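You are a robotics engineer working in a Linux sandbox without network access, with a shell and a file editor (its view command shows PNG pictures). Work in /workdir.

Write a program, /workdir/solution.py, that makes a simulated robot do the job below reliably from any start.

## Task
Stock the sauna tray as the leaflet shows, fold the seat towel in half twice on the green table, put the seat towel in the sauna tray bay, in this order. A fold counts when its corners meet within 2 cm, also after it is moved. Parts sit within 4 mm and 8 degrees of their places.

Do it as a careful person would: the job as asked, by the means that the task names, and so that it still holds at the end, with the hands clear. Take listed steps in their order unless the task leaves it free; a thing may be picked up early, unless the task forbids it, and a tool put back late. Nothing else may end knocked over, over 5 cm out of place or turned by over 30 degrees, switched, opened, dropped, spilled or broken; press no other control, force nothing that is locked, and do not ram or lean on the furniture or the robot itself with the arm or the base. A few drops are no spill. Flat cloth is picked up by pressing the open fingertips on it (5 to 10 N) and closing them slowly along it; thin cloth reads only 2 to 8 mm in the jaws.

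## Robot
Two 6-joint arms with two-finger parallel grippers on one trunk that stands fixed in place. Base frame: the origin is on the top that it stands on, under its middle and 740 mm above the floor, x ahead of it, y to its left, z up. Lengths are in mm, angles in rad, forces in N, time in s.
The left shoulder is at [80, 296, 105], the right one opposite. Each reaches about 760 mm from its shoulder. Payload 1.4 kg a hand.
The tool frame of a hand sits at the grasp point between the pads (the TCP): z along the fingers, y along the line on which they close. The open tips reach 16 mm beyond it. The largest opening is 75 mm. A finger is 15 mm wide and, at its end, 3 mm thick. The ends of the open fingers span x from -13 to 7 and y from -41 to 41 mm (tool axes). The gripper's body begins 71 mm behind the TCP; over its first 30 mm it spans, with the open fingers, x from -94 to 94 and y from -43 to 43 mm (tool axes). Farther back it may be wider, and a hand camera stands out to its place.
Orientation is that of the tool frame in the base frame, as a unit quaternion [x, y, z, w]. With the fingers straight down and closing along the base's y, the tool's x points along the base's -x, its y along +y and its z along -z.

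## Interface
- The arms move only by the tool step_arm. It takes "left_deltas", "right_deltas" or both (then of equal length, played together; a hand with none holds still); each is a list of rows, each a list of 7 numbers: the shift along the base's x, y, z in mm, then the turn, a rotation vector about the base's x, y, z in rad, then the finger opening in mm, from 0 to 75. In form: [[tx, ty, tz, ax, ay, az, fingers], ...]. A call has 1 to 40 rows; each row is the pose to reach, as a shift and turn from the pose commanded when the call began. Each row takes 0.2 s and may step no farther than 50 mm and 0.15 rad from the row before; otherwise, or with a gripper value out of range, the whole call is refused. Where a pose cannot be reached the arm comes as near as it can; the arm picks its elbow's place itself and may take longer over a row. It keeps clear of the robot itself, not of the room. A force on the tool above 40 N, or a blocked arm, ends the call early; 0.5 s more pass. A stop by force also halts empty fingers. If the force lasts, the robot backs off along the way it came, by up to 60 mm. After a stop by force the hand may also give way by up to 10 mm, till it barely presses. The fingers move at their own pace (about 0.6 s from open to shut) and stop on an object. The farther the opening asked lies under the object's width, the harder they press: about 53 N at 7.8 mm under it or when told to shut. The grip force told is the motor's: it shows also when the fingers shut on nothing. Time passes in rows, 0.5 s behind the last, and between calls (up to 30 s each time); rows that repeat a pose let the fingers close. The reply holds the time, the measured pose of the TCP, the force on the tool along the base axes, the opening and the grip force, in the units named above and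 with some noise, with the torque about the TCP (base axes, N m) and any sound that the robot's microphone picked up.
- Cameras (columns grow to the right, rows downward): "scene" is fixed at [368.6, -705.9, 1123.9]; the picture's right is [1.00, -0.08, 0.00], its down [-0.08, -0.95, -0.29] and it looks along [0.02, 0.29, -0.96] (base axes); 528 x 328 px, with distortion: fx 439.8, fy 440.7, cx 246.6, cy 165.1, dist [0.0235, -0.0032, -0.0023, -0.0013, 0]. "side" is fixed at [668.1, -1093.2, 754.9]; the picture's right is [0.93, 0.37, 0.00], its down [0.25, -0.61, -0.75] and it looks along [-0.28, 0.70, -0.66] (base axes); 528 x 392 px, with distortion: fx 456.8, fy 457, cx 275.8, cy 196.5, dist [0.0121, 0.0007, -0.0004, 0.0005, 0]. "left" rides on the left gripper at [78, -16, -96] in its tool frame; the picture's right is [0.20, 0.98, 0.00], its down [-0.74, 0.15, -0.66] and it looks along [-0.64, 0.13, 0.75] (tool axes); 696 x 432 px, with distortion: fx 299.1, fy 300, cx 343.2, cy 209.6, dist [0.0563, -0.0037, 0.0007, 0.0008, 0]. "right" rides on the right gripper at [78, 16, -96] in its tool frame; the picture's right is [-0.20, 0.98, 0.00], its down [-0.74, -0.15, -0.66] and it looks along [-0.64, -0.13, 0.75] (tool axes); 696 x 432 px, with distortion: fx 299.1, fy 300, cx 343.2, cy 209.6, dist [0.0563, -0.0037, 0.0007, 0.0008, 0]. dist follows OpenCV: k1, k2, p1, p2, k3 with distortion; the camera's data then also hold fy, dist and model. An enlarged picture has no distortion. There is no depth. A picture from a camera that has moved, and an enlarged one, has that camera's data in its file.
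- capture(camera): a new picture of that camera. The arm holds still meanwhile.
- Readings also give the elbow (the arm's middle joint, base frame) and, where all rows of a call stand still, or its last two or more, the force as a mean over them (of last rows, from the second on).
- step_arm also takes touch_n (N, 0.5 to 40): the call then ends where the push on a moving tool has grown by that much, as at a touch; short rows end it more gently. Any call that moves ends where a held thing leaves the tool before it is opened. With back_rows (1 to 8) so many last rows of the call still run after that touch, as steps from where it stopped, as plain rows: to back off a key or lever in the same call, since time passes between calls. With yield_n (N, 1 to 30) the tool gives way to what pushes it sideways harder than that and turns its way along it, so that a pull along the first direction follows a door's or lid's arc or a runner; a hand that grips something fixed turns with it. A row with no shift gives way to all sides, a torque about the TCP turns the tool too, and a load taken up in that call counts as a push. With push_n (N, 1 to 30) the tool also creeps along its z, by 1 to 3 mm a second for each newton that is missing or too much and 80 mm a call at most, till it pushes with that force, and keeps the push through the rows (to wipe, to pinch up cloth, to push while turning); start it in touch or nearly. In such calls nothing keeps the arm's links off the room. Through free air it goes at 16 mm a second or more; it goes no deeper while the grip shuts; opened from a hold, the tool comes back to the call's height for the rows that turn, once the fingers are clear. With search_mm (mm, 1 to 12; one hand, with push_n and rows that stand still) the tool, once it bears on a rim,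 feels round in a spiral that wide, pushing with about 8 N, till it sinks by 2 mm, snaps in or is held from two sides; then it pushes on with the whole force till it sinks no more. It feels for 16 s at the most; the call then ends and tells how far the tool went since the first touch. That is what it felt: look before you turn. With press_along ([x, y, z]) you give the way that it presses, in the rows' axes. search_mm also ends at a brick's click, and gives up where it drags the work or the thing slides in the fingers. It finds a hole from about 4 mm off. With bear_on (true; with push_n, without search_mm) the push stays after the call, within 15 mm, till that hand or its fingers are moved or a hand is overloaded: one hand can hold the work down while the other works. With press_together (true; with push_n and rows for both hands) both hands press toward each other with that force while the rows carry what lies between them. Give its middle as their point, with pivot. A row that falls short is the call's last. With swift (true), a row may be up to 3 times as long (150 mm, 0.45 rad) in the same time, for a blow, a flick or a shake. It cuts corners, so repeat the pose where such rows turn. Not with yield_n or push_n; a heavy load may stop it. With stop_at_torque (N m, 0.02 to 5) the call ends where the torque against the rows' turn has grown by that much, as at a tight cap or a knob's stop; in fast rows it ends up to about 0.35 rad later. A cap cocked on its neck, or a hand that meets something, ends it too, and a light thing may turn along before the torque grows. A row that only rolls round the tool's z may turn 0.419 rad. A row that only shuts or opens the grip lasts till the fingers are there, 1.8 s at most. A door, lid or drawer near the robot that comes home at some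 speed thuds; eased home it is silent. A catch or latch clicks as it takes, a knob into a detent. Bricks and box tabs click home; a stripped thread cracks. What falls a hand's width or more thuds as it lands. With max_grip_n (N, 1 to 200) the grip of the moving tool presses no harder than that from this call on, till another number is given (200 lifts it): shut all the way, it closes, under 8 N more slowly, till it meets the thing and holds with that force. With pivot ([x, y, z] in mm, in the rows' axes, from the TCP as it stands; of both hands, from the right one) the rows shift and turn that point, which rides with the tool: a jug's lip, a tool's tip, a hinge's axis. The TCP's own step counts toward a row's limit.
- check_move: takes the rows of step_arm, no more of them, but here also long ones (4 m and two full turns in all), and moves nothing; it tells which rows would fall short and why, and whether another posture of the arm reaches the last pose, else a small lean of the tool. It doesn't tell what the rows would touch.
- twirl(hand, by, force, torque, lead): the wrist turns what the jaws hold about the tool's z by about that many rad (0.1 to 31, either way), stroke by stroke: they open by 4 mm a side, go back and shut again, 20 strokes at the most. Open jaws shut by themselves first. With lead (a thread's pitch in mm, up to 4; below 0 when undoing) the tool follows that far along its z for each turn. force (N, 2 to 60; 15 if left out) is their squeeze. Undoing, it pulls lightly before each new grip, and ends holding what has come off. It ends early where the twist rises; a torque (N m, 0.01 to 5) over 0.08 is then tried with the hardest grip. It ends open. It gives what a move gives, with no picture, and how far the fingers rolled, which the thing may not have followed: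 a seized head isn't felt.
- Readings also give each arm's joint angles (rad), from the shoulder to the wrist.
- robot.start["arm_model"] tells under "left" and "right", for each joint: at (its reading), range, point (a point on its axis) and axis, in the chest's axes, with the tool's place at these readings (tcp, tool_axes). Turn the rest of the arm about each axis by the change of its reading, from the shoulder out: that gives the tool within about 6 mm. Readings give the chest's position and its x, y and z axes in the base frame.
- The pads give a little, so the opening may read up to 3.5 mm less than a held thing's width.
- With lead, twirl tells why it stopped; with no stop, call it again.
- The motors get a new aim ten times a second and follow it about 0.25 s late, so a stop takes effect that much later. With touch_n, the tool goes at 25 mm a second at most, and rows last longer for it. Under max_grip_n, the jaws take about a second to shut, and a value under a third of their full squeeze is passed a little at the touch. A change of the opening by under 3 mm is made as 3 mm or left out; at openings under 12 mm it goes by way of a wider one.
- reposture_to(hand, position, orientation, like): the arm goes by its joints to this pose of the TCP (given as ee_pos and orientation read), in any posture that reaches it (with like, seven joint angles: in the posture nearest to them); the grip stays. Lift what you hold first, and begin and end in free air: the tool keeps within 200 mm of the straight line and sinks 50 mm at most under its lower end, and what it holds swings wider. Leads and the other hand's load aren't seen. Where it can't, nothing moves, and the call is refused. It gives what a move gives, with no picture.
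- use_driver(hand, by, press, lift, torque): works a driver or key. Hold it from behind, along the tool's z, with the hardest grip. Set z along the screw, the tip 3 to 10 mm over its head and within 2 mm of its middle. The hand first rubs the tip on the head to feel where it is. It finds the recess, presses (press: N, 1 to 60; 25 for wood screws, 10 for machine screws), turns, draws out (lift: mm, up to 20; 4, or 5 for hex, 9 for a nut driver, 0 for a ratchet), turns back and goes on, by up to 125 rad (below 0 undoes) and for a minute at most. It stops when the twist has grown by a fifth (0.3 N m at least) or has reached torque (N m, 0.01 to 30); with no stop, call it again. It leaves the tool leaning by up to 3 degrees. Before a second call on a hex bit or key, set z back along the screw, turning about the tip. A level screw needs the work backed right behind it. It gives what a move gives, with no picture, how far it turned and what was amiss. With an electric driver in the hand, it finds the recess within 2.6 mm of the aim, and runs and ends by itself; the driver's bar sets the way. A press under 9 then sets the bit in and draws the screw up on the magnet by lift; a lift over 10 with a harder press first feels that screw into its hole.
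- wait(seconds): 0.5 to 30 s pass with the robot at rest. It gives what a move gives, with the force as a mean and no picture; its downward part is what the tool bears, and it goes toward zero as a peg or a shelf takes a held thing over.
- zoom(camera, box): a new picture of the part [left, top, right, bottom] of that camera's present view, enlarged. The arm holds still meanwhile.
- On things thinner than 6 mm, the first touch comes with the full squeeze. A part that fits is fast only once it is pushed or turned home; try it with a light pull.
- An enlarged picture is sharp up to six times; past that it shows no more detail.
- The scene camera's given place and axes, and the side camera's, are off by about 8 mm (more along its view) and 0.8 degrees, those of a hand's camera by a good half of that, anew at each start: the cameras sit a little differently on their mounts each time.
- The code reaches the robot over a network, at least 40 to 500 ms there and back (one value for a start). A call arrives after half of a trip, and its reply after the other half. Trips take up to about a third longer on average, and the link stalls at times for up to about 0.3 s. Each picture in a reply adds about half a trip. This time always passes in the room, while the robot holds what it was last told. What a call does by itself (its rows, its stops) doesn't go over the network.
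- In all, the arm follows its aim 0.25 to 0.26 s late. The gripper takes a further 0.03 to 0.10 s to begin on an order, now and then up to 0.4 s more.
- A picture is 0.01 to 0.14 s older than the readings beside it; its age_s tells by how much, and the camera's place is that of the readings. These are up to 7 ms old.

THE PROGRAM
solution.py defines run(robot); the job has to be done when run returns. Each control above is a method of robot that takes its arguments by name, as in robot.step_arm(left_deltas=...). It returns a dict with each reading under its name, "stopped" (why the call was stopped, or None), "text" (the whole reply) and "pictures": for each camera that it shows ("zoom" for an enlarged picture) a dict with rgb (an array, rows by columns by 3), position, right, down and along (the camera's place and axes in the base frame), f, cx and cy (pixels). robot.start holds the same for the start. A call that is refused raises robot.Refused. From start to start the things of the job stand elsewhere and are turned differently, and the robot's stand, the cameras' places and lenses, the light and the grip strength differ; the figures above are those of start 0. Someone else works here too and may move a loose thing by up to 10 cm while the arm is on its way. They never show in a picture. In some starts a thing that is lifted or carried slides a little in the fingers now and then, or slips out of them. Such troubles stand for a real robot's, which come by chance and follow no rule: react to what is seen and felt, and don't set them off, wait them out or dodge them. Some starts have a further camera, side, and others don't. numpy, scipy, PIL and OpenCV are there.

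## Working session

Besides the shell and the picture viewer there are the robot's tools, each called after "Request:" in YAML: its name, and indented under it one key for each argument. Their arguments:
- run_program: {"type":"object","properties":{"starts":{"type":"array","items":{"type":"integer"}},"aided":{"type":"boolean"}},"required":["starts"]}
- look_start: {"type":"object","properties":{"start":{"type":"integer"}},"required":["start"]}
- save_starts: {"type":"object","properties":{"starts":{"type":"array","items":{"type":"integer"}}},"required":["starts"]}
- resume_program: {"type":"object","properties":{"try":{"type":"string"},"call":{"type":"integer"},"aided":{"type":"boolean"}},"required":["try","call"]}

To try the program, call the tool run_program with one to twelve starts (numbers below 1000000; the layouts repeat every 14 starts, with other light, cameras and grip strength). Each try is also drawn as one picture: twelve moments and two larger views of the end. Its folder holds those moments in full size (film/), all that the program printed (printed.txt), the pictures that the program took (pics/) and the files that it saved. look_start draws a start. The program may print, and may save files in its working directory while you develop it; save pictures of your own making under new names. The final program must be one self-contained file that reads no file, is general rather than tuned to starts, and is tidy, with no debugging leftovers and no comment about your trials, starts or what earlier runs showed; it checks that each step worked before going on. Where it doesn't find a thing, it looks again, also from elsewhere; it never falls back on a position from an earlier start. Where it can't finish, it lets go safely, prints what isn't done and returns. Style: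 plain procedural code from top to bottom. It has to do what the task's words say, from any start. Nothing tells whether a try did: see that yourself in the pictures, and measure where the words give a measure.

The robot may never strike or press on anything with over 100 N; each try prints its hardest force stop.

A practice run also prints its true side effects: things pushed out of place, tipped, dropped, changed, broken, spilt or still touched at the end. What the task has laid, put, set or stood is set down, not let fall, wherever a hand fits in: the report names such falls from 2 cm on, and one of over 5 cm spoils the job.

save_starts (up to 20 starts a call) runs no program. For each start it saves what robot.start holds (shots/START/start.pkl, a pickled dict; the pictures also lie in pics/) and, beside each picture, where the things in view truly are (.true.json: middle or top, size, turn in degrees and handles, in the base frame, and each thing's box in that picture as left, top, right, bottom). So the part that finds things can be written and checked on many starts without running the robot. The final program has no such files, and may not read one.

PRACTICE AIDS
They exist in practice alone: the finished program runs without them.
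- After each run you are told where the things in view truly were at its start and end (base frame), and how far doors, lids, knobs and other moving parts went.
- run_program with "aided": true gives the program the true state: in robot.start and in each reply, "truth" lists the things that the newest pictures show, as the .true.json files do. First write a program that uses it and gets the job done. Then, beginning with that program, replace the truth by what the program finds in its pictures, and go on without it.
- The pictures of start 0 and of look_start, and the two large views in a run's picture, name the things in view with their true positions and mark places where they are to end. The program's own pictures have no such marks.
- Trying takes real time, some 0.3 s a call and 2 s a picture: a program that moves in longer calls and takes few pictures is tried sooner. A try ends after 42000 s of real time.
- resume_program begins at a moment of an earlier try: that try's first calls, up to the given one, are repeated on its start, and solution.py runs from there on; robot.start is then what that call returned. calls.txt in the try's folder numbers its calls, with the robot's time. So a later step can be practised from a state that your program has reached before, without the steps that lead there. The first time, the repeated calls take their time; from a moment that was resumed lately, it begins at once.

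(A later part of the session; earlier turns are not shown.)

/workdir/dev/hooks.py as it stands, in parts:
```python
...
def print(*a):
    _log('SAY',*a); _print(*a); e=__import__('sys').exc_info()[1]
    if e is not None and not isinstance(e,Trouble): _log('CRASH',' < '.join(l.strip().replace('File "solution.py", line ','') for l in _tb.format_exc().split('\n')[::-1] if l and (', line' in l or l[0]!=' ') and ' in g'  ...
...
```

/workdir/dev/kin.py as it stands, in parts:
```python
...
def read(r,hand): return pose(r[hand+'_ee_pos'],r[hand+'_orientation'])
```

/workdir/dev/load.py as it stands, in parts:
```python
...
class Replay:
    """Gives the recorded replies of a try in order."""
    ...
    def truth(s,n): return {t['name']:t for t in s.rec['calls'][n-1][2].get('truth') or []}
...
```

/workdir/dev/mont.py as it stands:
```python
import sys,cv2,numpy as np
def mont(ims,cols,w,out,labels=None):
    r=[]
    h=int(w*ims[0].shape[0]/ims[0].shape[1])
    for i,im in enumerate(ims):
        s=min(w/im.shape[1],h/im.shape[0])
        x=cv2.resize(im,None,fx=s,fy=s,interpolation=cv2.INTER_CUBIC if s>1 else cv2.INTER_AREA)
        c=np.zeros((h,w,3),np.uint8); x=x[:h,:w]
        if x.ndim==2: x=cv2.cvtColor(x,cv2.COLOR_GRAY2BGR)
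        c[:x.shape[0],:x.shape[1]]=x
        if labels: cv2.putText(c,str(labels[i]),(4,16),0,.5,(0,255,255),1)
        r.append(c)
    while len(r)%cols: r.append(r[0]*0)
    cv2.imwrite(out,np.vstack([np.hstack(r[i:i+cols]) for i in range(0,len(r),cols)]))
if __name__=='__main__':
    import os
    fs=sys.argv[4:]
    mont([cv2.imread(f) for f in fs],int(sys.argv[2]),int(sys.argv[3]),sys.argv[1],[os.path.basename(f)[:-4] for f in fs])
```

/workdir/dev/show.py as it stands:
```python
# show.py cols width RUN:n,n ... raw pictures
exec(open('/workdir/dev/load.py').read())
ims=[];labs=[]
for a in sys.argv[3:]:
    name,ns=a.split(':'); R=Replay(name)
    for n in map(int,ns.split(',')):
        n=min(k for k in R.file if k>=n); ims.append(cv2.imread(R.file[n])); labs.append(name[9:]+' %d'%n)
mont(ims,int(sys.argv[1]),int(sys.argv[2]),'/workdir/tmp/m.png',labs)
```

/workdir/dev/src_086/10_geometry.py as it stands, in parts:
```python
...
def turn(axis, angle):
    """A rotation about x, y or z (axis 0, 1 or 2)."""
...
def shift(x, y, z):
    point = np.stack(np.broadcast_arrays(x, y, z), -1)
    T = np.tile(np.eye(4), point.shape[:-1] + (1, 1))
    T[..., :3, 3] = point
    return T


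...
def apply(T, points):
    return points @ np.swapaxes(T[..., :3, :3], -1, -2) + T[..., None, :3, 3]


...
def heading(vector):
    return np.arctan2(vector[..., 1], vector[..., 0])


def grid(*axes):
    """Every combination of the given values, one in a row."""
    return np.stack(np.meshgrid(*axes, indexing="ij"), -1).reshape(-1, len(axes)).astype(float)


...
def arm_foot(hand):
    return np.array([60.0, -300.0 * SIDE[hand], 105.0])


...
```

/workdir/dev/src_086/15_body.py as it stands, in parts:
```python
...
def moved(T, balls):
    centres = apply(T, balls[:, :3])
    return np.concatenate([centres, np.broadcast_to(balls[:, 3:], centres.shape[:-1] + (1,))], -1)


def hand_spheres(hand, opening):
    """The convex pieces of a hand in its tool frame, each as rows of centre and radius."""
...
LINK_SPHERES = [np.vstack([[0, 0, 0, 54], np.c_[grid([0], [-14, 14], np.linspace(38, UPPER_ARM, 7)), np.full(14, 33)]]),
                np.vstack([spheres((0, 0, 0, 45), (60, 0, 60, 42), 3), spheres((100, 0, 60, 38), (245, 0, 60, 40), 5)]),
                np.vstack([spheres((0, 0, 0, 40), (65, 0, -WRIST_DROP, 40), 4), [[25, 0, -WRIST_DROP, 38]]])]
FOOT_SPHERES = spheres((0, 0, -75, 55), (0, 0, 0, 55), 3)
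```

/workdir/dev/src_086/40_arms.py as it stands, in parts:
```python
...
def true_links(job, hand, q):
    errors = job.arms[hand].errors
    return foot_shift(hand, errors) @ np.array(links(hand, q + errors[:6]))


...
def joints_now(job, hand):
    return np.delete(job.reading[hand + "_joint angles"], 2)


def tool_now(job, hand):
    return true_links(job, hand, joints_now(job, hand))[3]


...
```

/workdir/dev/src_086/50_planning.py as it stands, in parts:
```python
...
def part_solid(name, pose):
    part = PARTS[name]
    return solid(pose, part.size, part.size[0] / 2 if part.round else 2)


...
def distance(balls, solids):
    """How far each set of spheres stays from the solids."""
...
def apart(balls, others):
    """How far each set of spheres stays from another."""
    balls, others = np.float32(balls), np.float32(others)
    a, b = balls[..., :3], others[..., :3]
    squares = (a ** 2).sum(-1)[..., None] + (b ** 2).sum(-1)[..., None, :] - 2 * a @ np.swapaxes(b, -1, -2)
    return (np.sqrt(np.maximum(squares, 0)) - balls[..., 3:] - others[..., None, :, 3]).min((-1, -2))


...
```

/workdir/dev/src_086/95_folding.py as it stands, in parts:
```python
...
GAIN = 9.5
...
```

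```bash
cd /workdir/dev; cat lay.py; python lay.py 4 086_start196 086_start196:4 086_start196:8 086_start196:12; cp ../tmp/m.png ../tmp/m1.png; python lay.py 4 086_start215 086_start215:4 086_start215:8 086_start208
```

```text
# lay.py count RUN...: the towel from above before each choice, in the base frame, with true corners (numbered) and chosen pinches
exec(open('/workdir/dev/load.py').read())
ims=[];labs=[]; N=int(sys.argv[1])
def top(v,o=(540,330),s=0.55):
    M=v.lens@(inv(v.pose)@np.array([[0,-1/s,0,o[0]],[-1/s,0,0,o[1]],[0,0,-1,6],[0,0,0,1]]))[:3,[0,1,3]]
    return cv2.warpPerspective(v.im,M,(int(700*s),int(520*s)),flags=cv2.WARP_INVERSE_MAP|cv2.INTER_LINEAR),lambda p:(int((o[1]-p[1])*s),int((o[0]-p[0])*s))
for name in sys.argv[2:]:
    name,_,skip=name.partition(':'); R=Replay(name); log=open(R.folder+'/log.txt').read().split('\n'); rows=[]
    for i,l in enumerate(log):
        w=l.split()
        if ' outline s' in l: n=int(w[3][1:])
        if 'CHOSE' in l: rows.append([n,eval(l.split('CHOSE')[1]),''])
        if 'FIRST_FOLD' in l: rows.append([n,{},'F1'])
        if 'STRETCH ' in l and rows: rows[-1][2]+=' '+w[-1]
    rows=rows[int(skip or 0):][:N]
    for n,ch,lab in rows:
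        v=R.view(n); v.im=np.ascontiguousarray(pic(R.reply(n))['rgb'][:,:,::-1]); im,px=top(v)
        for k,c in enumerate(R.truth(n).get('seat towel',{}).get('own_corners',[])): cv2.circle(im,px(c),2,(0,0,255),-1); cv2.putText(im,str(k),px(c),0,0.5,(0,0,255),2)
        for h,p in ch.items(): cv2.circle(im,px([float(x) for x in p.split()]),9,(255,255,0) if h=='left' else (0,255,255),2)
        ims.append(im); labs.append('%s %d%s'%(name[9:],n,lab))
    for _ in range(N-len(rows)): ims.append(0*ims[-1]); labs.append('')
mont(ims,N,1700//N if N>4 else 385,'/workdir/tmp/m.png',labs)
```

View /workdir/tmp/m1.png

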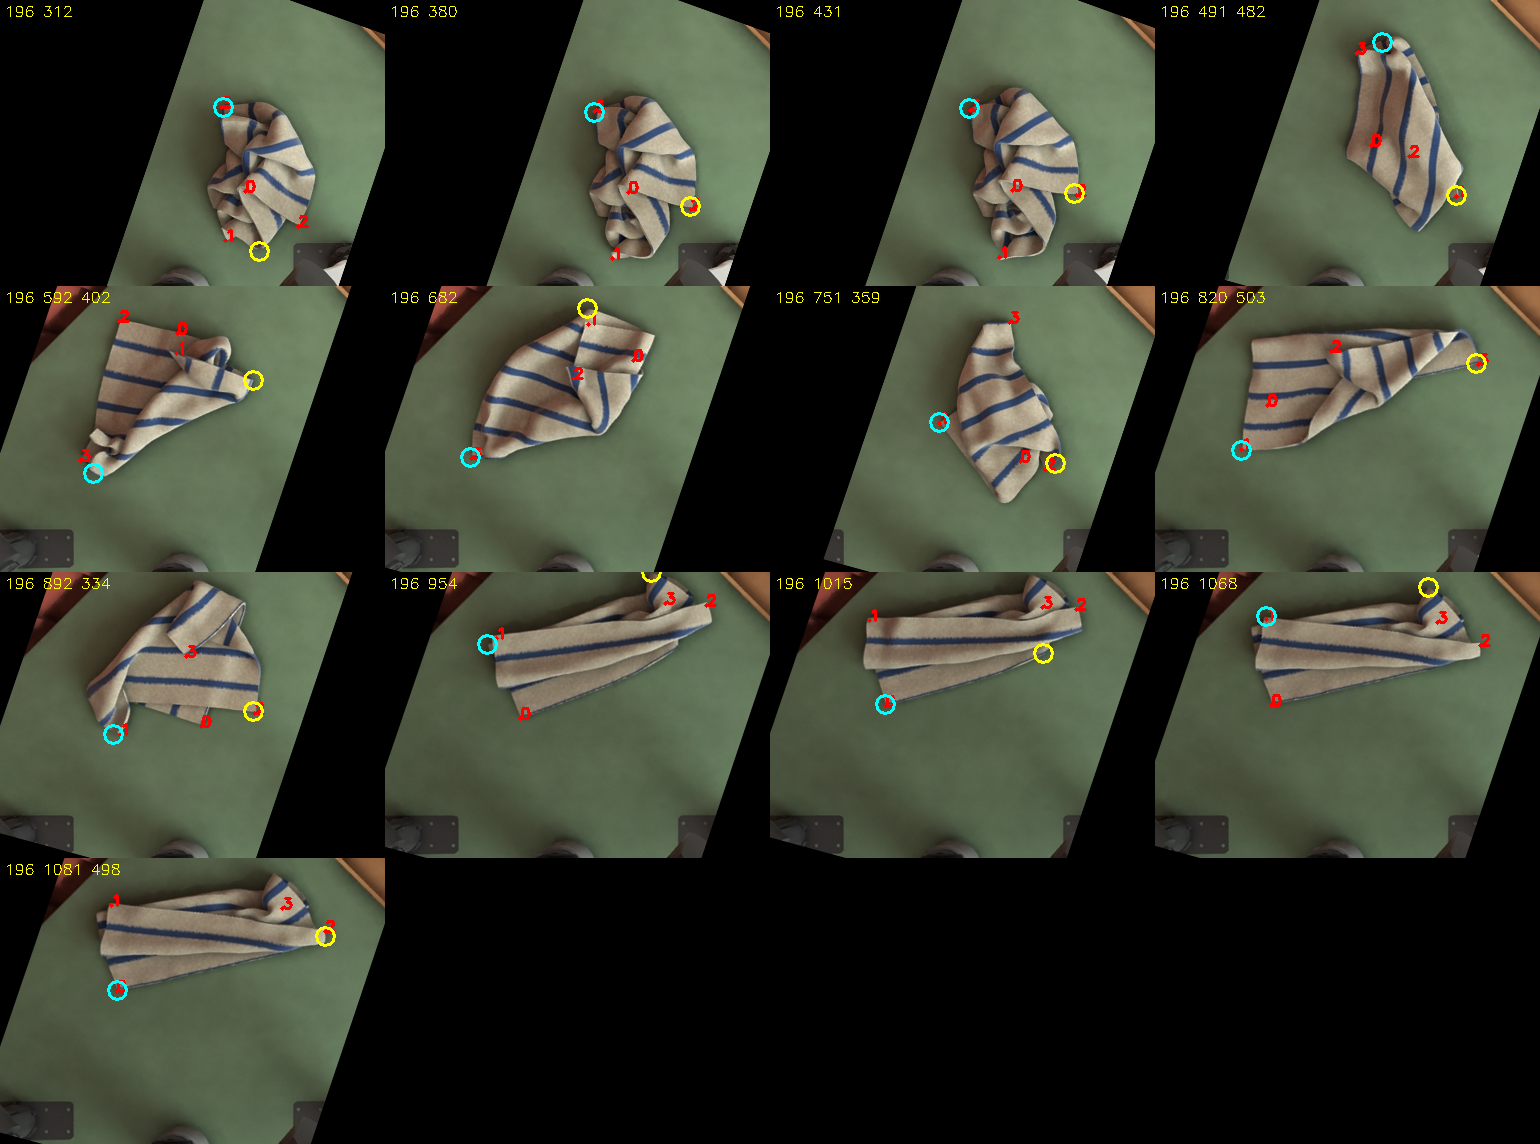

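View /workdir/tmp/m.png

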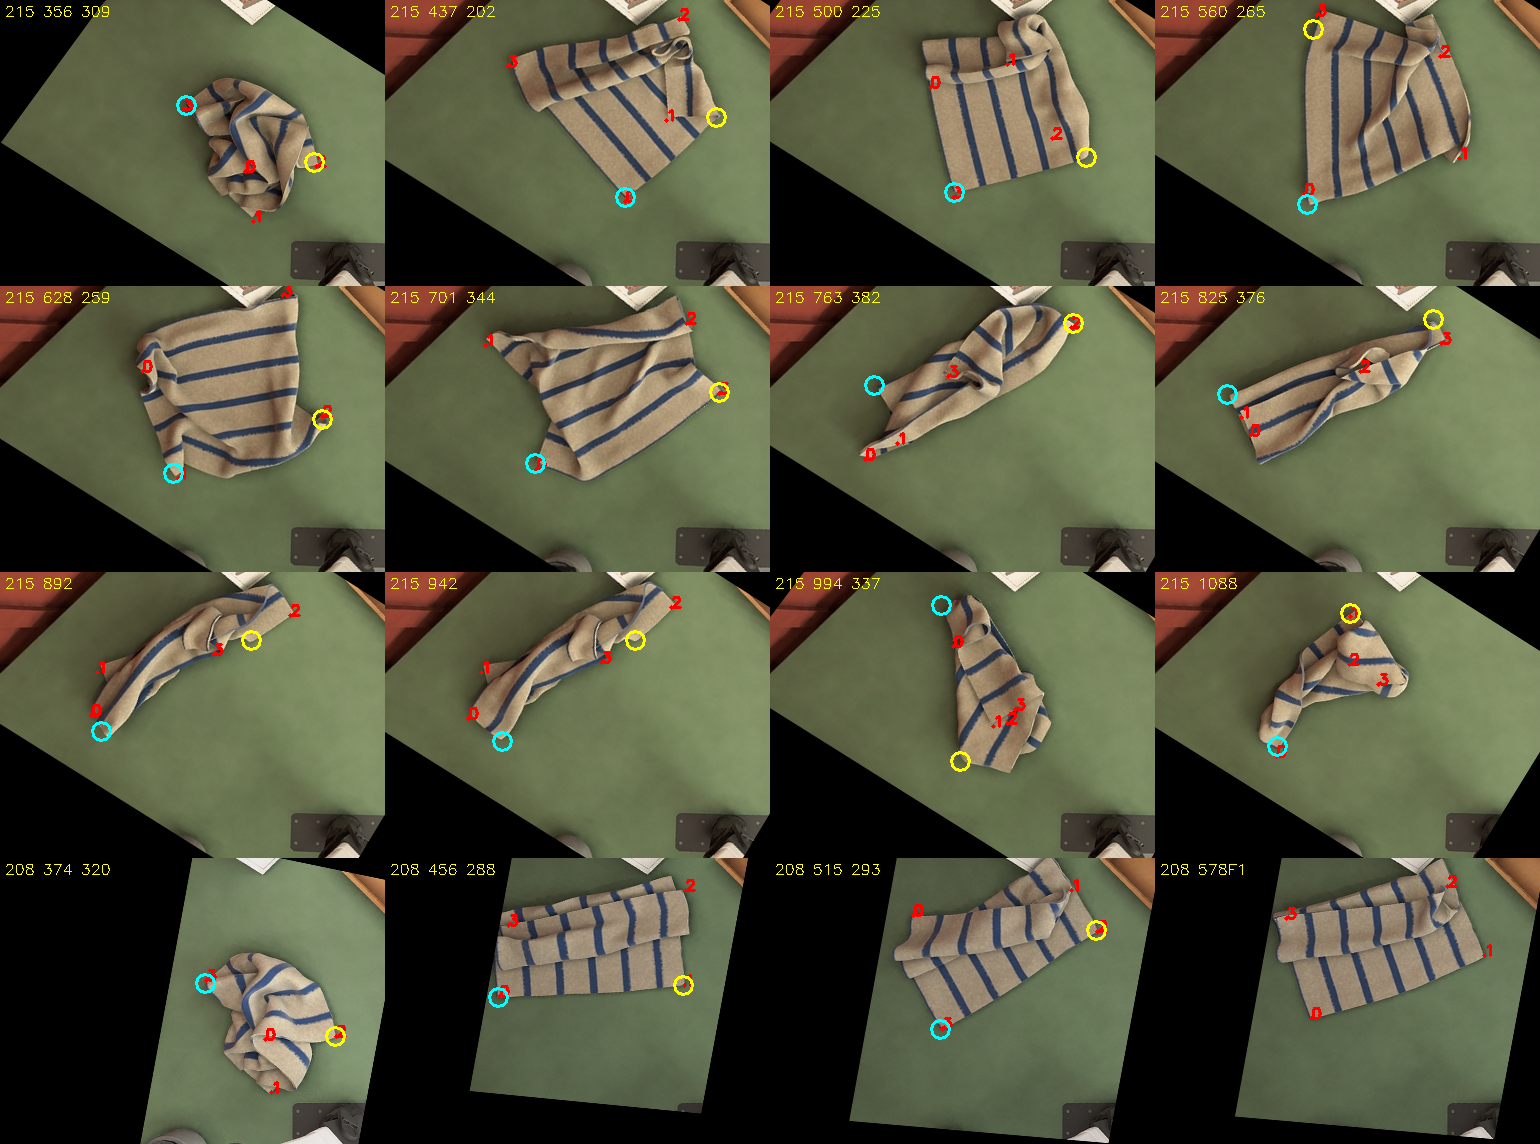

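```bash
cd /workdir/dev; python trk.py 086_start197 086_start203 086_start205 086_start207 086_start208; grep -v locate ../runs/086_start208/log.txt | sed -n '/^7[0-9] t/p;/^8[0-3] t/p' | cut -c1-170; for r in 207 208; do grep -E "STOW|TOOK|GRIP|prepat|CLOSER|LOWER" ../runs/086_start$r/log.txt | tail -12 | cut -c1-130; done
```

```text
086_start197
488   -0  -0  3 |    7  -2  8 | -322   3 20 | -334  -0  5  tip -479 -538 327 gap 44.1 44.4
     seen [-330.  200.] True
500   -2  -1  3 |    5  -2  8 | -325  10 16 | -336   7  5  tip -479 -538 327 gap 4.6 44.4
     seen [-337.    8.] True
513   -8  -3  3 |   -1  -6  8 | -302  10 37 | -294  17  7  tip -291  38  7 gap 4.3 6.1
517   -8  -3  3 |   -1  -6  8 |  -68   8 96 |  -81  15 65  tip  -74  33 61 gap 4.3 5.8
519   -8  -3  3 |   -1  -6  8 |  -47   4 70 |  -61  10 39  tip  -55  29 35 gap 4.3 5.8
521   -8  -4  3 |   -2  -6  8 |  -43   5 63 |  -58  10 32  tip  -52  29 28 gap 4.3 5.8
531   -8  -4  3 |   -1  -7  8 |    2  -6 13 |  -17  -4 27  tip -478 -537 327 gap 43.8 25.8
086_start203
397    0   0  3 |    9   0  9 | -324   4 15 | -333   0  8  tip -481 -543 331 gap 44.1 44.1
     seen [-333.  199.] True
409   -1  -0  3 |    8  -0  9 | -327   9 14 | -335   6  8  tip -481 -542 331 gap 4.5 44.1
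     seen [-335.    6.] True
422   -8  -3  3 |    0  -4  9 | -298  14 39 | -293  17  7  tip -290  37  8 gap 4.2 6.3
426   -8  -4  3 |    0  -4  9 |  -75   9 93 |  -80  14 62  tip  -73  32 60 gap 4.2 5.9
429   -8  -4  3 |   -0  -5  9 |  -52   9 68 |  -58  12 36  tip  -51  31 35 gap 4.2 5.9
431   -8  -5  3 |   -0  -5  9 |  -48   9 62 |  -54  12 30  tip  -47  30 29 gap 4.2 5.9
441   -6  -6  3 |    2  -7  8 |    6  -4 13 |   -8  -3 26  tip -479 -544 333 gap 44.4 25.9
086_start205
452   -0  -0  3 |    8  -1  6 | -319  -1 20 | -335  -0  3  tip -519 -507 330 gap 44.3 44.3
     seen [-326.  192.] True
465   -1  -0  3 |    8  -1  6 | -323   3 17 | -337   6  3  tip -519 -506 330 gap 5.0 44.3
470   -1  -0  3 |    8  -1  6 | -324   3 15 | -337   6  3  tip -333  39 49 gap 5.0 74.9
     seen [-336.   13.] True
479   -6  -3  3 |    2  -5  7 | -308   5 33 | -311  20  3  tip -292  41  5 gap 5.0 6.5
483   -6  -3  3 |    2  -5  7 |  -61   2 91 |  -84  14 63  tip  -67  35 59 gap 4.7 6.1
485   -6  -3  3 |    2  -5  7 |  -42  -1 70 |  -67  11 43  tip  -50  30 38 gap 4.7 6.1
487   -6  -3  3 |    2  -5  7 |  -36  -3 60 |  -61   9 33  tip  -44  29 29 gap 4.7 6.1
497   -6  -3  3 |    2  -6  7 |    2  -8 13 |  -11  -7 26  tip -522 -507 334 gap 44.3 25.6
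086_start207
420    0  -0  3 |    8   5  4 | -321   9 15 | -333  -0  3  tip -484 -522 311 gap 44.2 44.2
     seen [-331.  199.] True
432    0  -0  3 |    8   5  4 | -323  12 14 | -334   4  3  tip -484 -522 311 gap 4.7 44.2
     seen [-334.    2.] True
447   -8  -6  3 |   -2  -2  4 | -304  20 37 | -294  15  5  tip -292  32  6 gap 4.4 7.5
451   -8  -6  3 |   -1  -1  4 |  -69  18 95 |  -75  12 64  tip  -67  27 60 gap 4.4 7.3
453   -8  -6  3 |   -1  -1  4 |  -58  20 71 |  -63  14 40  tip  -55  29 36 gap 4.4 7.3
455   -7  -5  3 |    0  -1  4 |  -52  20 63 |  -56  14 32  tip  -50  29 28 gap 4.4 7.3
465   -7  -5  3 |    1  -1  5 |    5   6 14 |   -3   1 27  tip -485 -525 308 gap 44.5 26.0
086_start208
618    0   0  3 |    8   5  6 | -323   2 14 | -331   0  3  tip -492 -552 321 gap 44.4 44.2
     seen [-334.  200.] True
628    0   0  3 |    8   5  6 | -326   8 14 | -335   7  3  tip -492 -552 322 gap 4.4 44.2
     seen [-337.    7.] True
642   -7  -4  3 |   -1  -0  6 | -303  14 35 | -294  15  8  tip -293  36  6 gap 4.4 6.4
646   -7  -4  3 |   -1  -0  6 |  -81  13 94 |  -82  15 65  tip  -77  32 60 gap 4.2 5.9
648   -7  -4  3 |   -1  -0  6 |  -58  16 70 |  -61  17 41  tip  -55  35 36 gap 4.2 5.9
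650   -7  -5  3 |   -1  -0  6 |  -53  13 63 |  -56  14 34  tip  -50  32 29 gap 4.2 5.9
660   -7  -5  3 |   -3 -10  6 |    4   4 18 |  -16   2 27  tip -495 -551 322 gap 43.6 25.7
70 t103   step r 19 d 1.0 0.4 -72.7 at 178 -381 65 F -0 -0 1 gap 19.1 56.8 {'touch_n': 7} stopped in row 18 (right hand): the force on the tool changed by as much as was 
70 t103 LET_GO
71 t104   step r 2 d 0.0 0.0 0.0 at 178 -381 65 F -1 0 0 gap 36.1 0.0  
72 t106   step r 5 d -1.9 -11.3 53.8 at 178 -391 118 F 0 0 -1 gap 36.1 0.1  
72 t106 LOOK_OVER pumice stone
73 t107   step r 5 d 62.8 -0.7 50.0 at 238 -393 167 F -1 0 -1 gap 36.1 0.1  
74 t107 PLAN pumice stone pocket 15 t0 h59 w20
74 t107 TAKE
75 t110   step r 4 d -56.7 20.1 -54.7 at 184 -373 114 F -0 1 -1 gap 36.1 0.0  
77 t111   step r 2 d -4.9 -1.4 -12.2 at 178 -372 102 F 1 -0 1 gap 36.1 0.1  
78 t112   step r 5 d 0.6 -1.8 -45.9 at 179 -375 56 F 0 0 1 gap 36.1 0.1  
79 t114   step r 3 d 0.0 0.0 0.0 at 179 -375 56 F 0 0 2 gap 19.1 56.4 {'max_grip_n': 55} 
80 t115   step r 4 d 2.4 -1.5 38.0 at 183 -377 82 F 0 -0 -0 gap 19.1 57.1  stopped in row 4 (right hand): the force on the tool passed its limit at 40 N (the reading
80 t115 SAY Trying again: the arm stopped in row 4 (right hand): the force on the tool passed its limit at 40 N (the readings are from after the stop).
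80 t115 RECOVER pumice stone
81 t117   step r 5 d 1.0 -0.6 40.0 at 184 -377 121 F -0 -0 -1 gap 19.1 57.1  
82 t118   step r 3 d 0.4 -0.3 20.0 at 184 -377 141 F -0 -0 -1 gap 19.1 56.9  
82 t118 SET_DOWN
83 t120   step r 1 d 10.3 -11.9 -25.1 at 193 -389 117 F -0 0 -0 gap 19.1 56.8  
432 t738 TOOK left []  gap 4.7
437 t752 CLOSER
447 t766 TOOK right [0 3] 7 3 -18 | 17 5 14 gap 7.5
451 t777 LOWER 462 -217
453 t780 LOWER 462 -216
455 t783 GRIP right [0 1 2 3] 6 3 -20 | 23 -56 34 | 29 -50 35 | 16 4 11 gap 7.3
458 t786 LOWER 463 -217
467 t804 STOW
473 t815 CLOSER
479 t826 TOOK right [0 1 2 3] -46 -2 -14 | -27 -13 13 | -16 -8 22 | -39 5 -30 gap 10.7
484 t839 GRIP right [0 1 2 3] -41 0 -14 | -23 -11 13 | -12 -5 23 | -37 7 -28 gap 9.9
487 t842 STACK prepat -9 5 9 | 7 1 10 | 8 6 19 | -6 -11 26 max 21
628 t1090 TOOK left []  gap 4.4
633 t1103 CLOSER
642 t1116 TOOK right [0 3] 16 2 -17 | 20 3 11 gap 6.4
646 t1127 LOWER 472 -208
648 t1131 LOWER 471 -210
650 t1132 GRIP right [0 1 2 3] 15 2 -20 | 24 -56 33 | 30 -51 35 | 18 3 9 gap 5.9
653 t1136 LOWER 469 -211
662 t1152 STOW
668 t1163 CLOSER
674 t1173 TOOK right [0 1 2 3] -48 1 -17 | -35 -16 10 | -29 -8 19 | -27 2 -33 gap 11.0
679 t1187 GRIP right [0 1 2 3] -46 5 -16 | -34 -11 12 | -24 -6 24 | -27 5 -31 gap 10.6
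682 t1190 STACK prepat 1 -0 9 | 2 -4 13 | 11 4 36 | -14 0 57 max 26
```

```bash
cd /workdir/dev; cat > t154.py <<'EOF'
from load import *
R=Replay('086_start208')
for n in (78,79,80,81,82):
    job=R.job(n); q=joints_now(job,'right')
    upper,fore,wrist,tool=true_links(job,'right',q)
    pieces=[moved(tool,b) for b in hand_spheres('right',19)]
    base=moved(upper,LINK_SPHERES[0]); foot=moved(shift(*arm_foot('right')),FOOT_SPHERES)
    print(n,q,tool[:3,3],[round(float(apart(p,base))) for p in pieces],[round(float(apart(p,foot))) for p in pieces],{k:round(float(distance(np.vstack(pieces),[part_solid(k,v)]))) for k,v in job.poses.items()})
print(R.rec['calls'][79][2]['text'][:900])
EOF
python t154.py; python show.py 3 600 086_start207:473,479,484 086_start208:668,674,679,682 086_start205:507,513
```

```text
78 [-0.79 -0.39  2.41  1.13  1.59  0.92] [ 180.03 -376.71   56.82] [52, 40, 82, 81, 37, 74, 81, 85] [66, 58, 95, 96, 54, 91, 89, 97] {'lotion bottle': 38, 'honey bottle': 66, 'birch bottle': 51, 'tar bottle': 143, 'sand timer': 162, 'soap': 103, 'nail brush': 162, 'pumice stone': -2}
79 [-0.79 -0.38  2.41  1.13  1.59  0.92] [ 179.76 -376.86   56.47] [52, 40, 82, 81, 37, 74, 80, 84] [66, 58, 94, 96, 54, 91, 88, 97] {'lotion bottle': 38, 'honey bottle': 66, 'birch bottle': 50, 'tar bottle': 143, 'sand timer': 162, 'soap': 103, 'nail brush': 162, 'pumice stone': -2}
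80 [-0.78 -0.39  2.31  1.23  1.59  0.92] [ 183.83 -379.11   82.23] [53, 49, 84, 84, 51, 89, 94, 101] [70, 66, 99, 100, 66, 105, 102, 113] {'lotion bottle': 42, 'honey bottle': 70, 'birch bottle': 57, 'tar bottle': 151, 'sand timer': 162, 'soap': 108, 'nail brush': 162}
81 [-0.78 -0.4   2.15  1.39  1.59  0.92] [ 184.24 -378.96  121.63] [59, 60, 83, 89, 75, 112, 112, 123] [75, 76, 99, 105, 88, 126, 125, 138] {'lotion bottle': 48, 'honey bottle': 76, 'birch bottle': 82, 'tar bottle': 162, 'sand timer': 162, 'soap': 117, 'nail brush': 162}
82 [-0.78 -0.39  2.07  1.46  1.59  0.92] [ 184.8  -379.04  141.62] [64, 68, 85, 96, 89, 126, 118, 129] [80, 83, 101, 111, 101, 139, 138, 153] {'lotion bottle': 53, 'honey bottle': 85, 'birch bottle': 95, 'tar bottle': 162, 'sand timer': 162, 'soap': 125, 'nail brush': 162}
t: 115.1
left_ee_pos: [300.6, 241.9, 131.3]
left_orientation: [0.002, 1.0, -0.003, 0.001]
left_force: [0.3, 0.7, -0.7]
left_torque: [-0.03, 0.0, -0.03]
left_finger_gap: 75.0
left_grasp_force: 0.0
left_joint angles: [0.199, 0.066, 0.0, 1.731, 1.34, 1.566, 0.194]
left_elbow: [97.1, 293.0, 367.9]
right_ee_pos: [183.0, -377.2, 82.2]
right_orientation: [0.751, 0.66, -0.008, -0.001]
right_force: [0.0, -0.3, -0.4]
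right_torque: [0.01, 0.04, -0.04]
right_finger_gap: 19.1
right_grasp_force: 57.1
right_joint angles: [-0.784, -0.394, 0.0, 2.309, 1.23, 1.587, 0.916]
right_elbow: [2.1, -242.0, 349.1]
right joints allow a turn about the tool's z of: [1.047, -3.491]
chest position: [0.1, -0.0, 105.0]
chest axes: [[1.0, 0.0, 0.0], [0.0, 1.0, 0.0], [0.0, 0.0, 1.0]]
stops so far: 1, the hardest at 40 N
stopped in row 4 (right hand): the force on the tool passed its limit at 40 N (the readings are from aft
```

View /workdir/tmp/m.png

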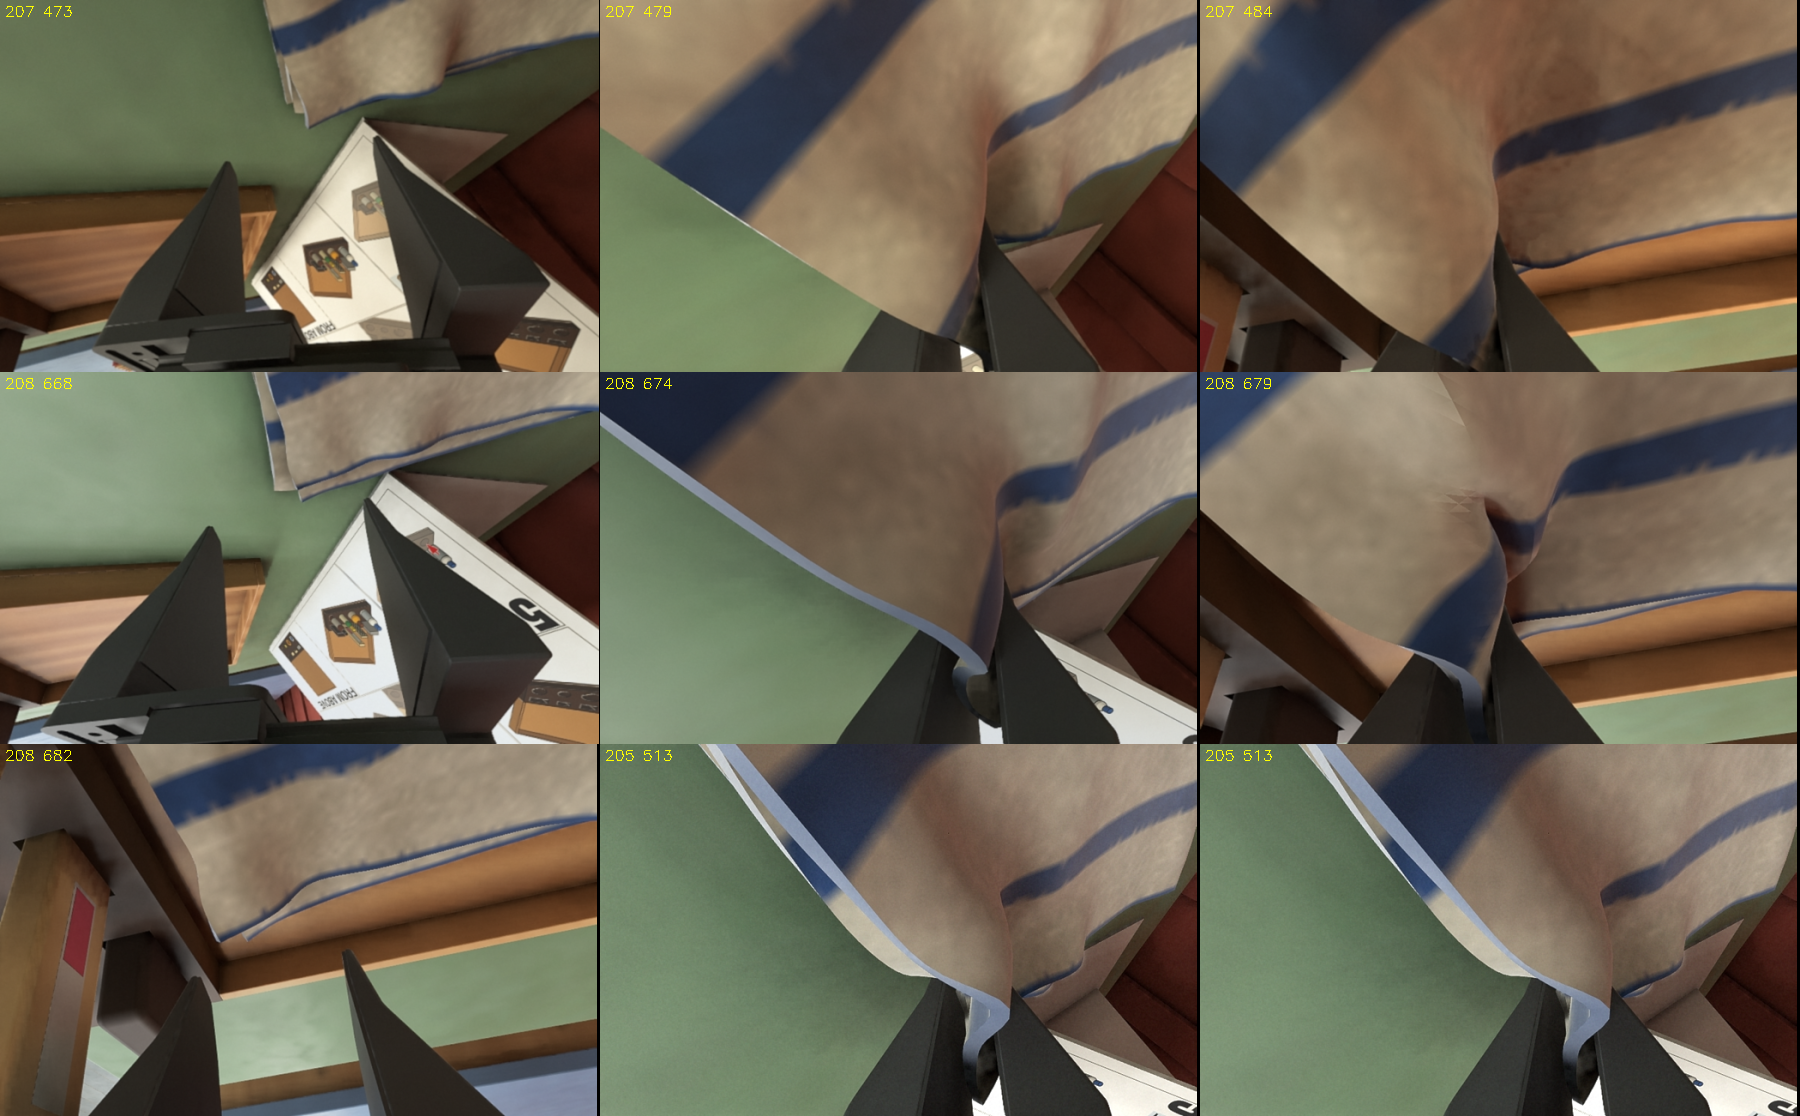

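```bash
cd /workdir/dev; cat trk.py; cat > t155.py <<'EOF'
from load import *
for run in sys.argv[1:]:
    R=Replay(run); L=open(R.folder+'/log.txt').read().splitlines()
    n=[int(l.split()[0]) for l in L if ' LOWER ' in l][-1]
    C=np.array(R.truth(n)['seat towel']['own_corners']); job=R.job(n); F=shift(*C[C[:,2].argmin(),:2],0)@turn(2,heading(job.bench[:3,0]))
    print(run,apply(inv(F),C[np.argsort(C[:,2])]).round().tolist())
    job=R.job(n+1); rows=np.array(R.rec['calls'][n+1][1]['right_deltas']); T=tool_now(job,'right')
    for r in rows[[0,3,6,-1]]:
        P=shift(*r[:3])@T; print('   ',apply(inv(F)@P,grid([-13,7],[-r[6]/2,r[6]/2],[16])).round().tolist())
    print('   ',[l[:110] for l in L if l.startswith('%d '%(n+2))])
EOF
python t155.py 086_start208 086_start205; grep -E "outline|SIDES" ../runs/086_start208/log.txt | tail -4 | cut -c1-100
```

```text
# trk.py RUN...: the true corners L1..L4 through the second fold, in the strip's frame (origin: L1 before the fold)
exec(open('/workdir/dev/load.py').read())
for name in sys.argv[1:]:
    R=Replay(name); log=open(R.folder+'/log.txt').read().split('\n')
    n0=[int(l.split()[0]) for l in log if 'SECOND_FOLD' in l][-1]; n1=([int(l.split()[0]) for l in log if 'STOW' in l]+[len(R.rec['calls'])])[0]
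    job=R.job(n0); F=None; last=None; print(name)
    for n in range(n0,n1+1):
        t=R.truth(n).get('seat towel')
        if not t or not R.rec['calls'][n-1][2]['pictures']: continue
        C=np.array(t['own_corners'])
        if F is None:
            b=apply(inv(job.bench),C); o=np.argsort(b[:,0]); near=o[:2][np.argsort(b[o[:2],2])]; far=o[2:]
            L1=[i for i in far if (i-near[0])%2][0]; L2=[i for i in far if i!=L1][0]; order=[L1,L2,near[1],near[0]]
            F=shift(*C[L1,:2],0)@turn(2,heading(C[L1]-C[near[0]]))
        c=apply(inv(F),C[order]); job.reading=[c_[2] for c_ in R.rec['calls'][:n] if 'left_ee_pos' in c_[2]][-1]
        tip=(inv(F)@tool_now(job,'right')@shift(0,0,16))[:3,3]
        if last is None or abs(c-last).max()>1.5: print(n,' | '.join('%4.0f %3.0f %2.0f'%tuple(x) for x in c),' tip %4.0f %3.0f %2.0f'%tuple(tip),'gap',gap(job,'left'),gap(job,'right'))
        last=c
        for e in R.rec['events']:
            if e[0]=='corner' and e[1]==n and n0<n<n1-2: print('     seen',apply(inv(F),e[2].point[None])[0,:2].round(),e[2].square)
086_start208 [[0.0, 0.0, 3.0], [6.0, 4.0, 6.0], [-49.0, 18.0, 34.0], [-47.0, 17.0, 63.0]]
    [[-31.0, 45.0, 27.0], [-44.0, 48.0, 28.0], [-34.0, 26.0, 25.0], [-48.0, 28.0, 26.0]]
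    [[-1.0, 43.0, 26.0], [-44.0, 50.0, 29.0], [-4.0, 23.0, 24.0], [-48.0, 30.0, 27.0]]
    [[14.0, 43.0, 20.0], [-29.0, 50.0, 23.0], [11.0, 23.0, 18.0], [-33.0, 30.0, 21.0]]
    [[25.0, 44.0, 21.0], [-0.0, 49.0, 22.0], [22.0, 25.0, 19.0], [-4.0, 29.0, 21.0]]
    ['655 t1139   step r 11 d 51.6 -18.8 -5.9 at 486 -188 38 F -2 -1 -0 gap 25.7 0.1  ']
086_start205 [[0.0, -0.0, 3.0], [8.0, -1.0, 7.0], [-56.0, 8.0, 33.0], [-30.0, -2.0, 60.0]]
    [[-27.0, 44.0, 30.0], [-41.0, 44.0, 31.0], [-27.0, 25.0, 26.0], [-41.0, 24.0, 27.0]]
    [[3.0, 45.0, 29.0], [-41.0, 45.0, 32.0], [3.0, 26.0, 25.0], [-41.0, 25.0, 28.0]]
    [[18.0, 46.0, 23.0], [-26.0, 46.0, 26.0], [18.0, 27.0, 19.0], [-26.0, 26.0, 22.0]]
    [[29.0, 47.0, 24.0], [3.0, 47.0, 26.0], [29.0, 28.0, 20.0], [3.0, 27.0, 22.0]]
    ['492 t946   step r 11 d 52.1 -18.4 -5.9 at 470 -231 38 F -2 0 -1 gap 25.6 0.0  ']
633 t1103  outline r633 725 TRUE 166 -96 14 | 480 -209 6 | 471 -211 3 | 157 -94 3 open 0.49
661 t1152  outline s661 367 TRUE 476 -209 18 | 465 -220 6 | 463 -213 3 | 456 -204 27 open 0.26
661 t1152 SIDES 163 171 202 198
668 t1163  outline r668 338 TRUE 476 -209 18 | 465 -220 6 | 463 -213 3 | 456 -204 27 open 0.26
```

```bash
cd /workdir/dev; cat > t156.py <<'EOF'
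import glob,re,numpy as np,itertools,sys
np.set_printoptions(precision=0,suppress=True,linewidth=170)
# parameters per batch: GAIN, far y, near y, beside
P={'085':(12,1.5,-0.025,-9),'086':(9.5,-0.5,-0.034,-2)}
rows=[]
for b,(g,s,t,be) in P.items():
    for f in sorted(glob.glob('/workdir/runs/%s_*/log.txt'%b)):
        T=open(f).read(); o=[]
        for k in ('fold2','bay'):
            m=re.findall(r'STACK %s (.*) max'%k,T)
            if m: c=np.array([x.split() for x in m[-1].split('|')],float)[:,:2]; o.append(c-c[0])
        if len(o)==2: rows.append((f[14:26],np.array(o),np.array([g,s+167*t*-1*0,t,be]))); print(f[14:26],o[0][1:].ravel(),o[1][1:].ravel(),re.findall(r'STACK fold1 top-bottom (.*)',T)[-1])
def spread(p):
    out=[]
    for n,o,q in rows:
        dg,ds,dt,db=np.array(p)-q
        far,near=ds+167*dt,ds-167*dt
        c=o+np.array([[0,0],[dg,far],[-dg,near+db],[0,db]])
        out.append(np.linalg.norm(c[:,:,None]-c[:,None],axis=-1).max((1,2)))
    return np.array(out)
res=sorted((np.exp((spread(p).max(1)-18)/3).mean(),p) for p in itertools.product(np.arange(7,14,0.5),np.arange(-4,4,1.),np.arange(-0.05,0,0.006),np.arange(-10,4,1.)))
for r in res[:6]: print(r,spread(r[1]).T)
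EOF
python t156.py
```

```text
085_start188 [12.  4.  7. -9. -7. -6.] [10.  4.  7. -6. -8. -5.] near 11 -3 8 far 13 5 4
085_start190 [-12.  -4.  -6. -13. -18. -12.] [ 11.   0.   6. -15.  -5. -13.] near 13 -3 3 far 0 0 0
085_start192 [10.  4.  6. -8. -7. -8.] [ 9.  1.  6. -5. -7. -3.] near 13 -2 7 far 12 4 4
085_start193 [10.  2.  3. -3. -5. -3.] [ 9.  6.  2. -8.  0. -6.] near 15 3 10 far 8 3 5
085_start194 [ 9.  0.  6. -9. -7. -6.] [ 9.  0.  9. -4. -2. -4.] near 12 3 12 far 9 0 5
085_start200 [11.  3.  8. -4. -6. -3.] [ -7.  10.   0.  -4. -13.  -9.] near 9 2 5 far 11 4 1
085_start201 [ 10.   3.   1. -10.  -7.  -9.] [ 4. -7. 11.  8.  1. -5.] near 17 -5 9 far 8 3 4
086_start197 [ 7. -2. 10. -1. -9.  0.] [ 8. -4. 12.  1. -4. -4.] near 11 4 15 far 7 -1 5
086_start203 [ 9. -1. 12.  2. -2.  3.] [ 9. -5. 12. -2.  0. -5.] near 9 3 7 far 9 -0 6
086_start205 [ 8. -2.  8. -5. -5. -5.] [ 7. -1.  8. -5. -4. -7.] near 16 0 17 far 8 -0 3
086_start207 [ 8.  5. 12. 12.  4.  7.] [ 16.  -4.  17.   1.   3. -16.] near 11 9 12 far 8 5 1
086_start208 [  4.  -6.  10.   8. -10.   6.] [ -3. -10.  17.   7.  -6.  -2.] near 9 2 11 far 8 5 3
(np.float64(1.056155058569072), (np.float64(12.0), np.float64(-3.0), np.float64(-0.0020000000000000157), np.float64(0.0))) [[19. 18. 17. 16. 17. 17. 17. 19. 15. 16. 13. 20.]
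 [18. 16. 17. 14. 14. 14. 18. 15. 12. 15. 20. 21.]]
(np.float64(1.0591690119376083), (np.float64(12.0), np.float64(-3.0), np.float64(-0.0020000000000000157), np.float64(1.0))) [[19. 18. 17. 16. 17. 18. 17. 19. 15. 16. 13. 20.]
 [18. 16. 17. 14. 14. 14. 19. 15. 12. 15. 20. 21.]]
(np.float64(1.0592743905211728), (np.float64(11.5), np.float64(-2.0), np.float64(-0.0020000000000000157), np.float64(1.0))) [[19. 18. 17. 15. 17. 17. 17. 19. 14. 15. 13. 20.]
 [18. 16. 17. 13. 14. 14. 19. 14. 12. 15. 20. 21.]]
(np.float64(1.0616234702812406), (np.float64(12.0), np.float64(-2.0), np.float64(-0.0020000000000000157), np.float64(1.0))) [[19. 18. 17. 16. 17. 17. 17. 19. 14. 16. 14. 20.]
 [18. 16. 17. 14. 13. 14. 19. 15. 12. 15. 20. 21.]]
(np.float64(1.069215858114859), (np.float64(12.0), np.float64(-4.0), np.float64(-0.008000000000000014), np.float64(-1.0))) [[19. 18. 17. 16. 17. 18. 17. 19. 15. 16. 12. 20.]
 [18. 16. 17. 14. 14. 14. 19. 15. 13. 15. 20. 21.]]
(np.float64(1.0693105588910239), (np.float64(11.5), np.float64(-3.0), np.float64(-0.008000000000000014), np.float64(-1.0))) [[19. 18. 17. 15. 17. 17. 17. 19. 14. 15. 12. 20.]
 [18. 16. 17. 13. 14. 14. 19. 14. 13. 15. 20. 21.]]
```

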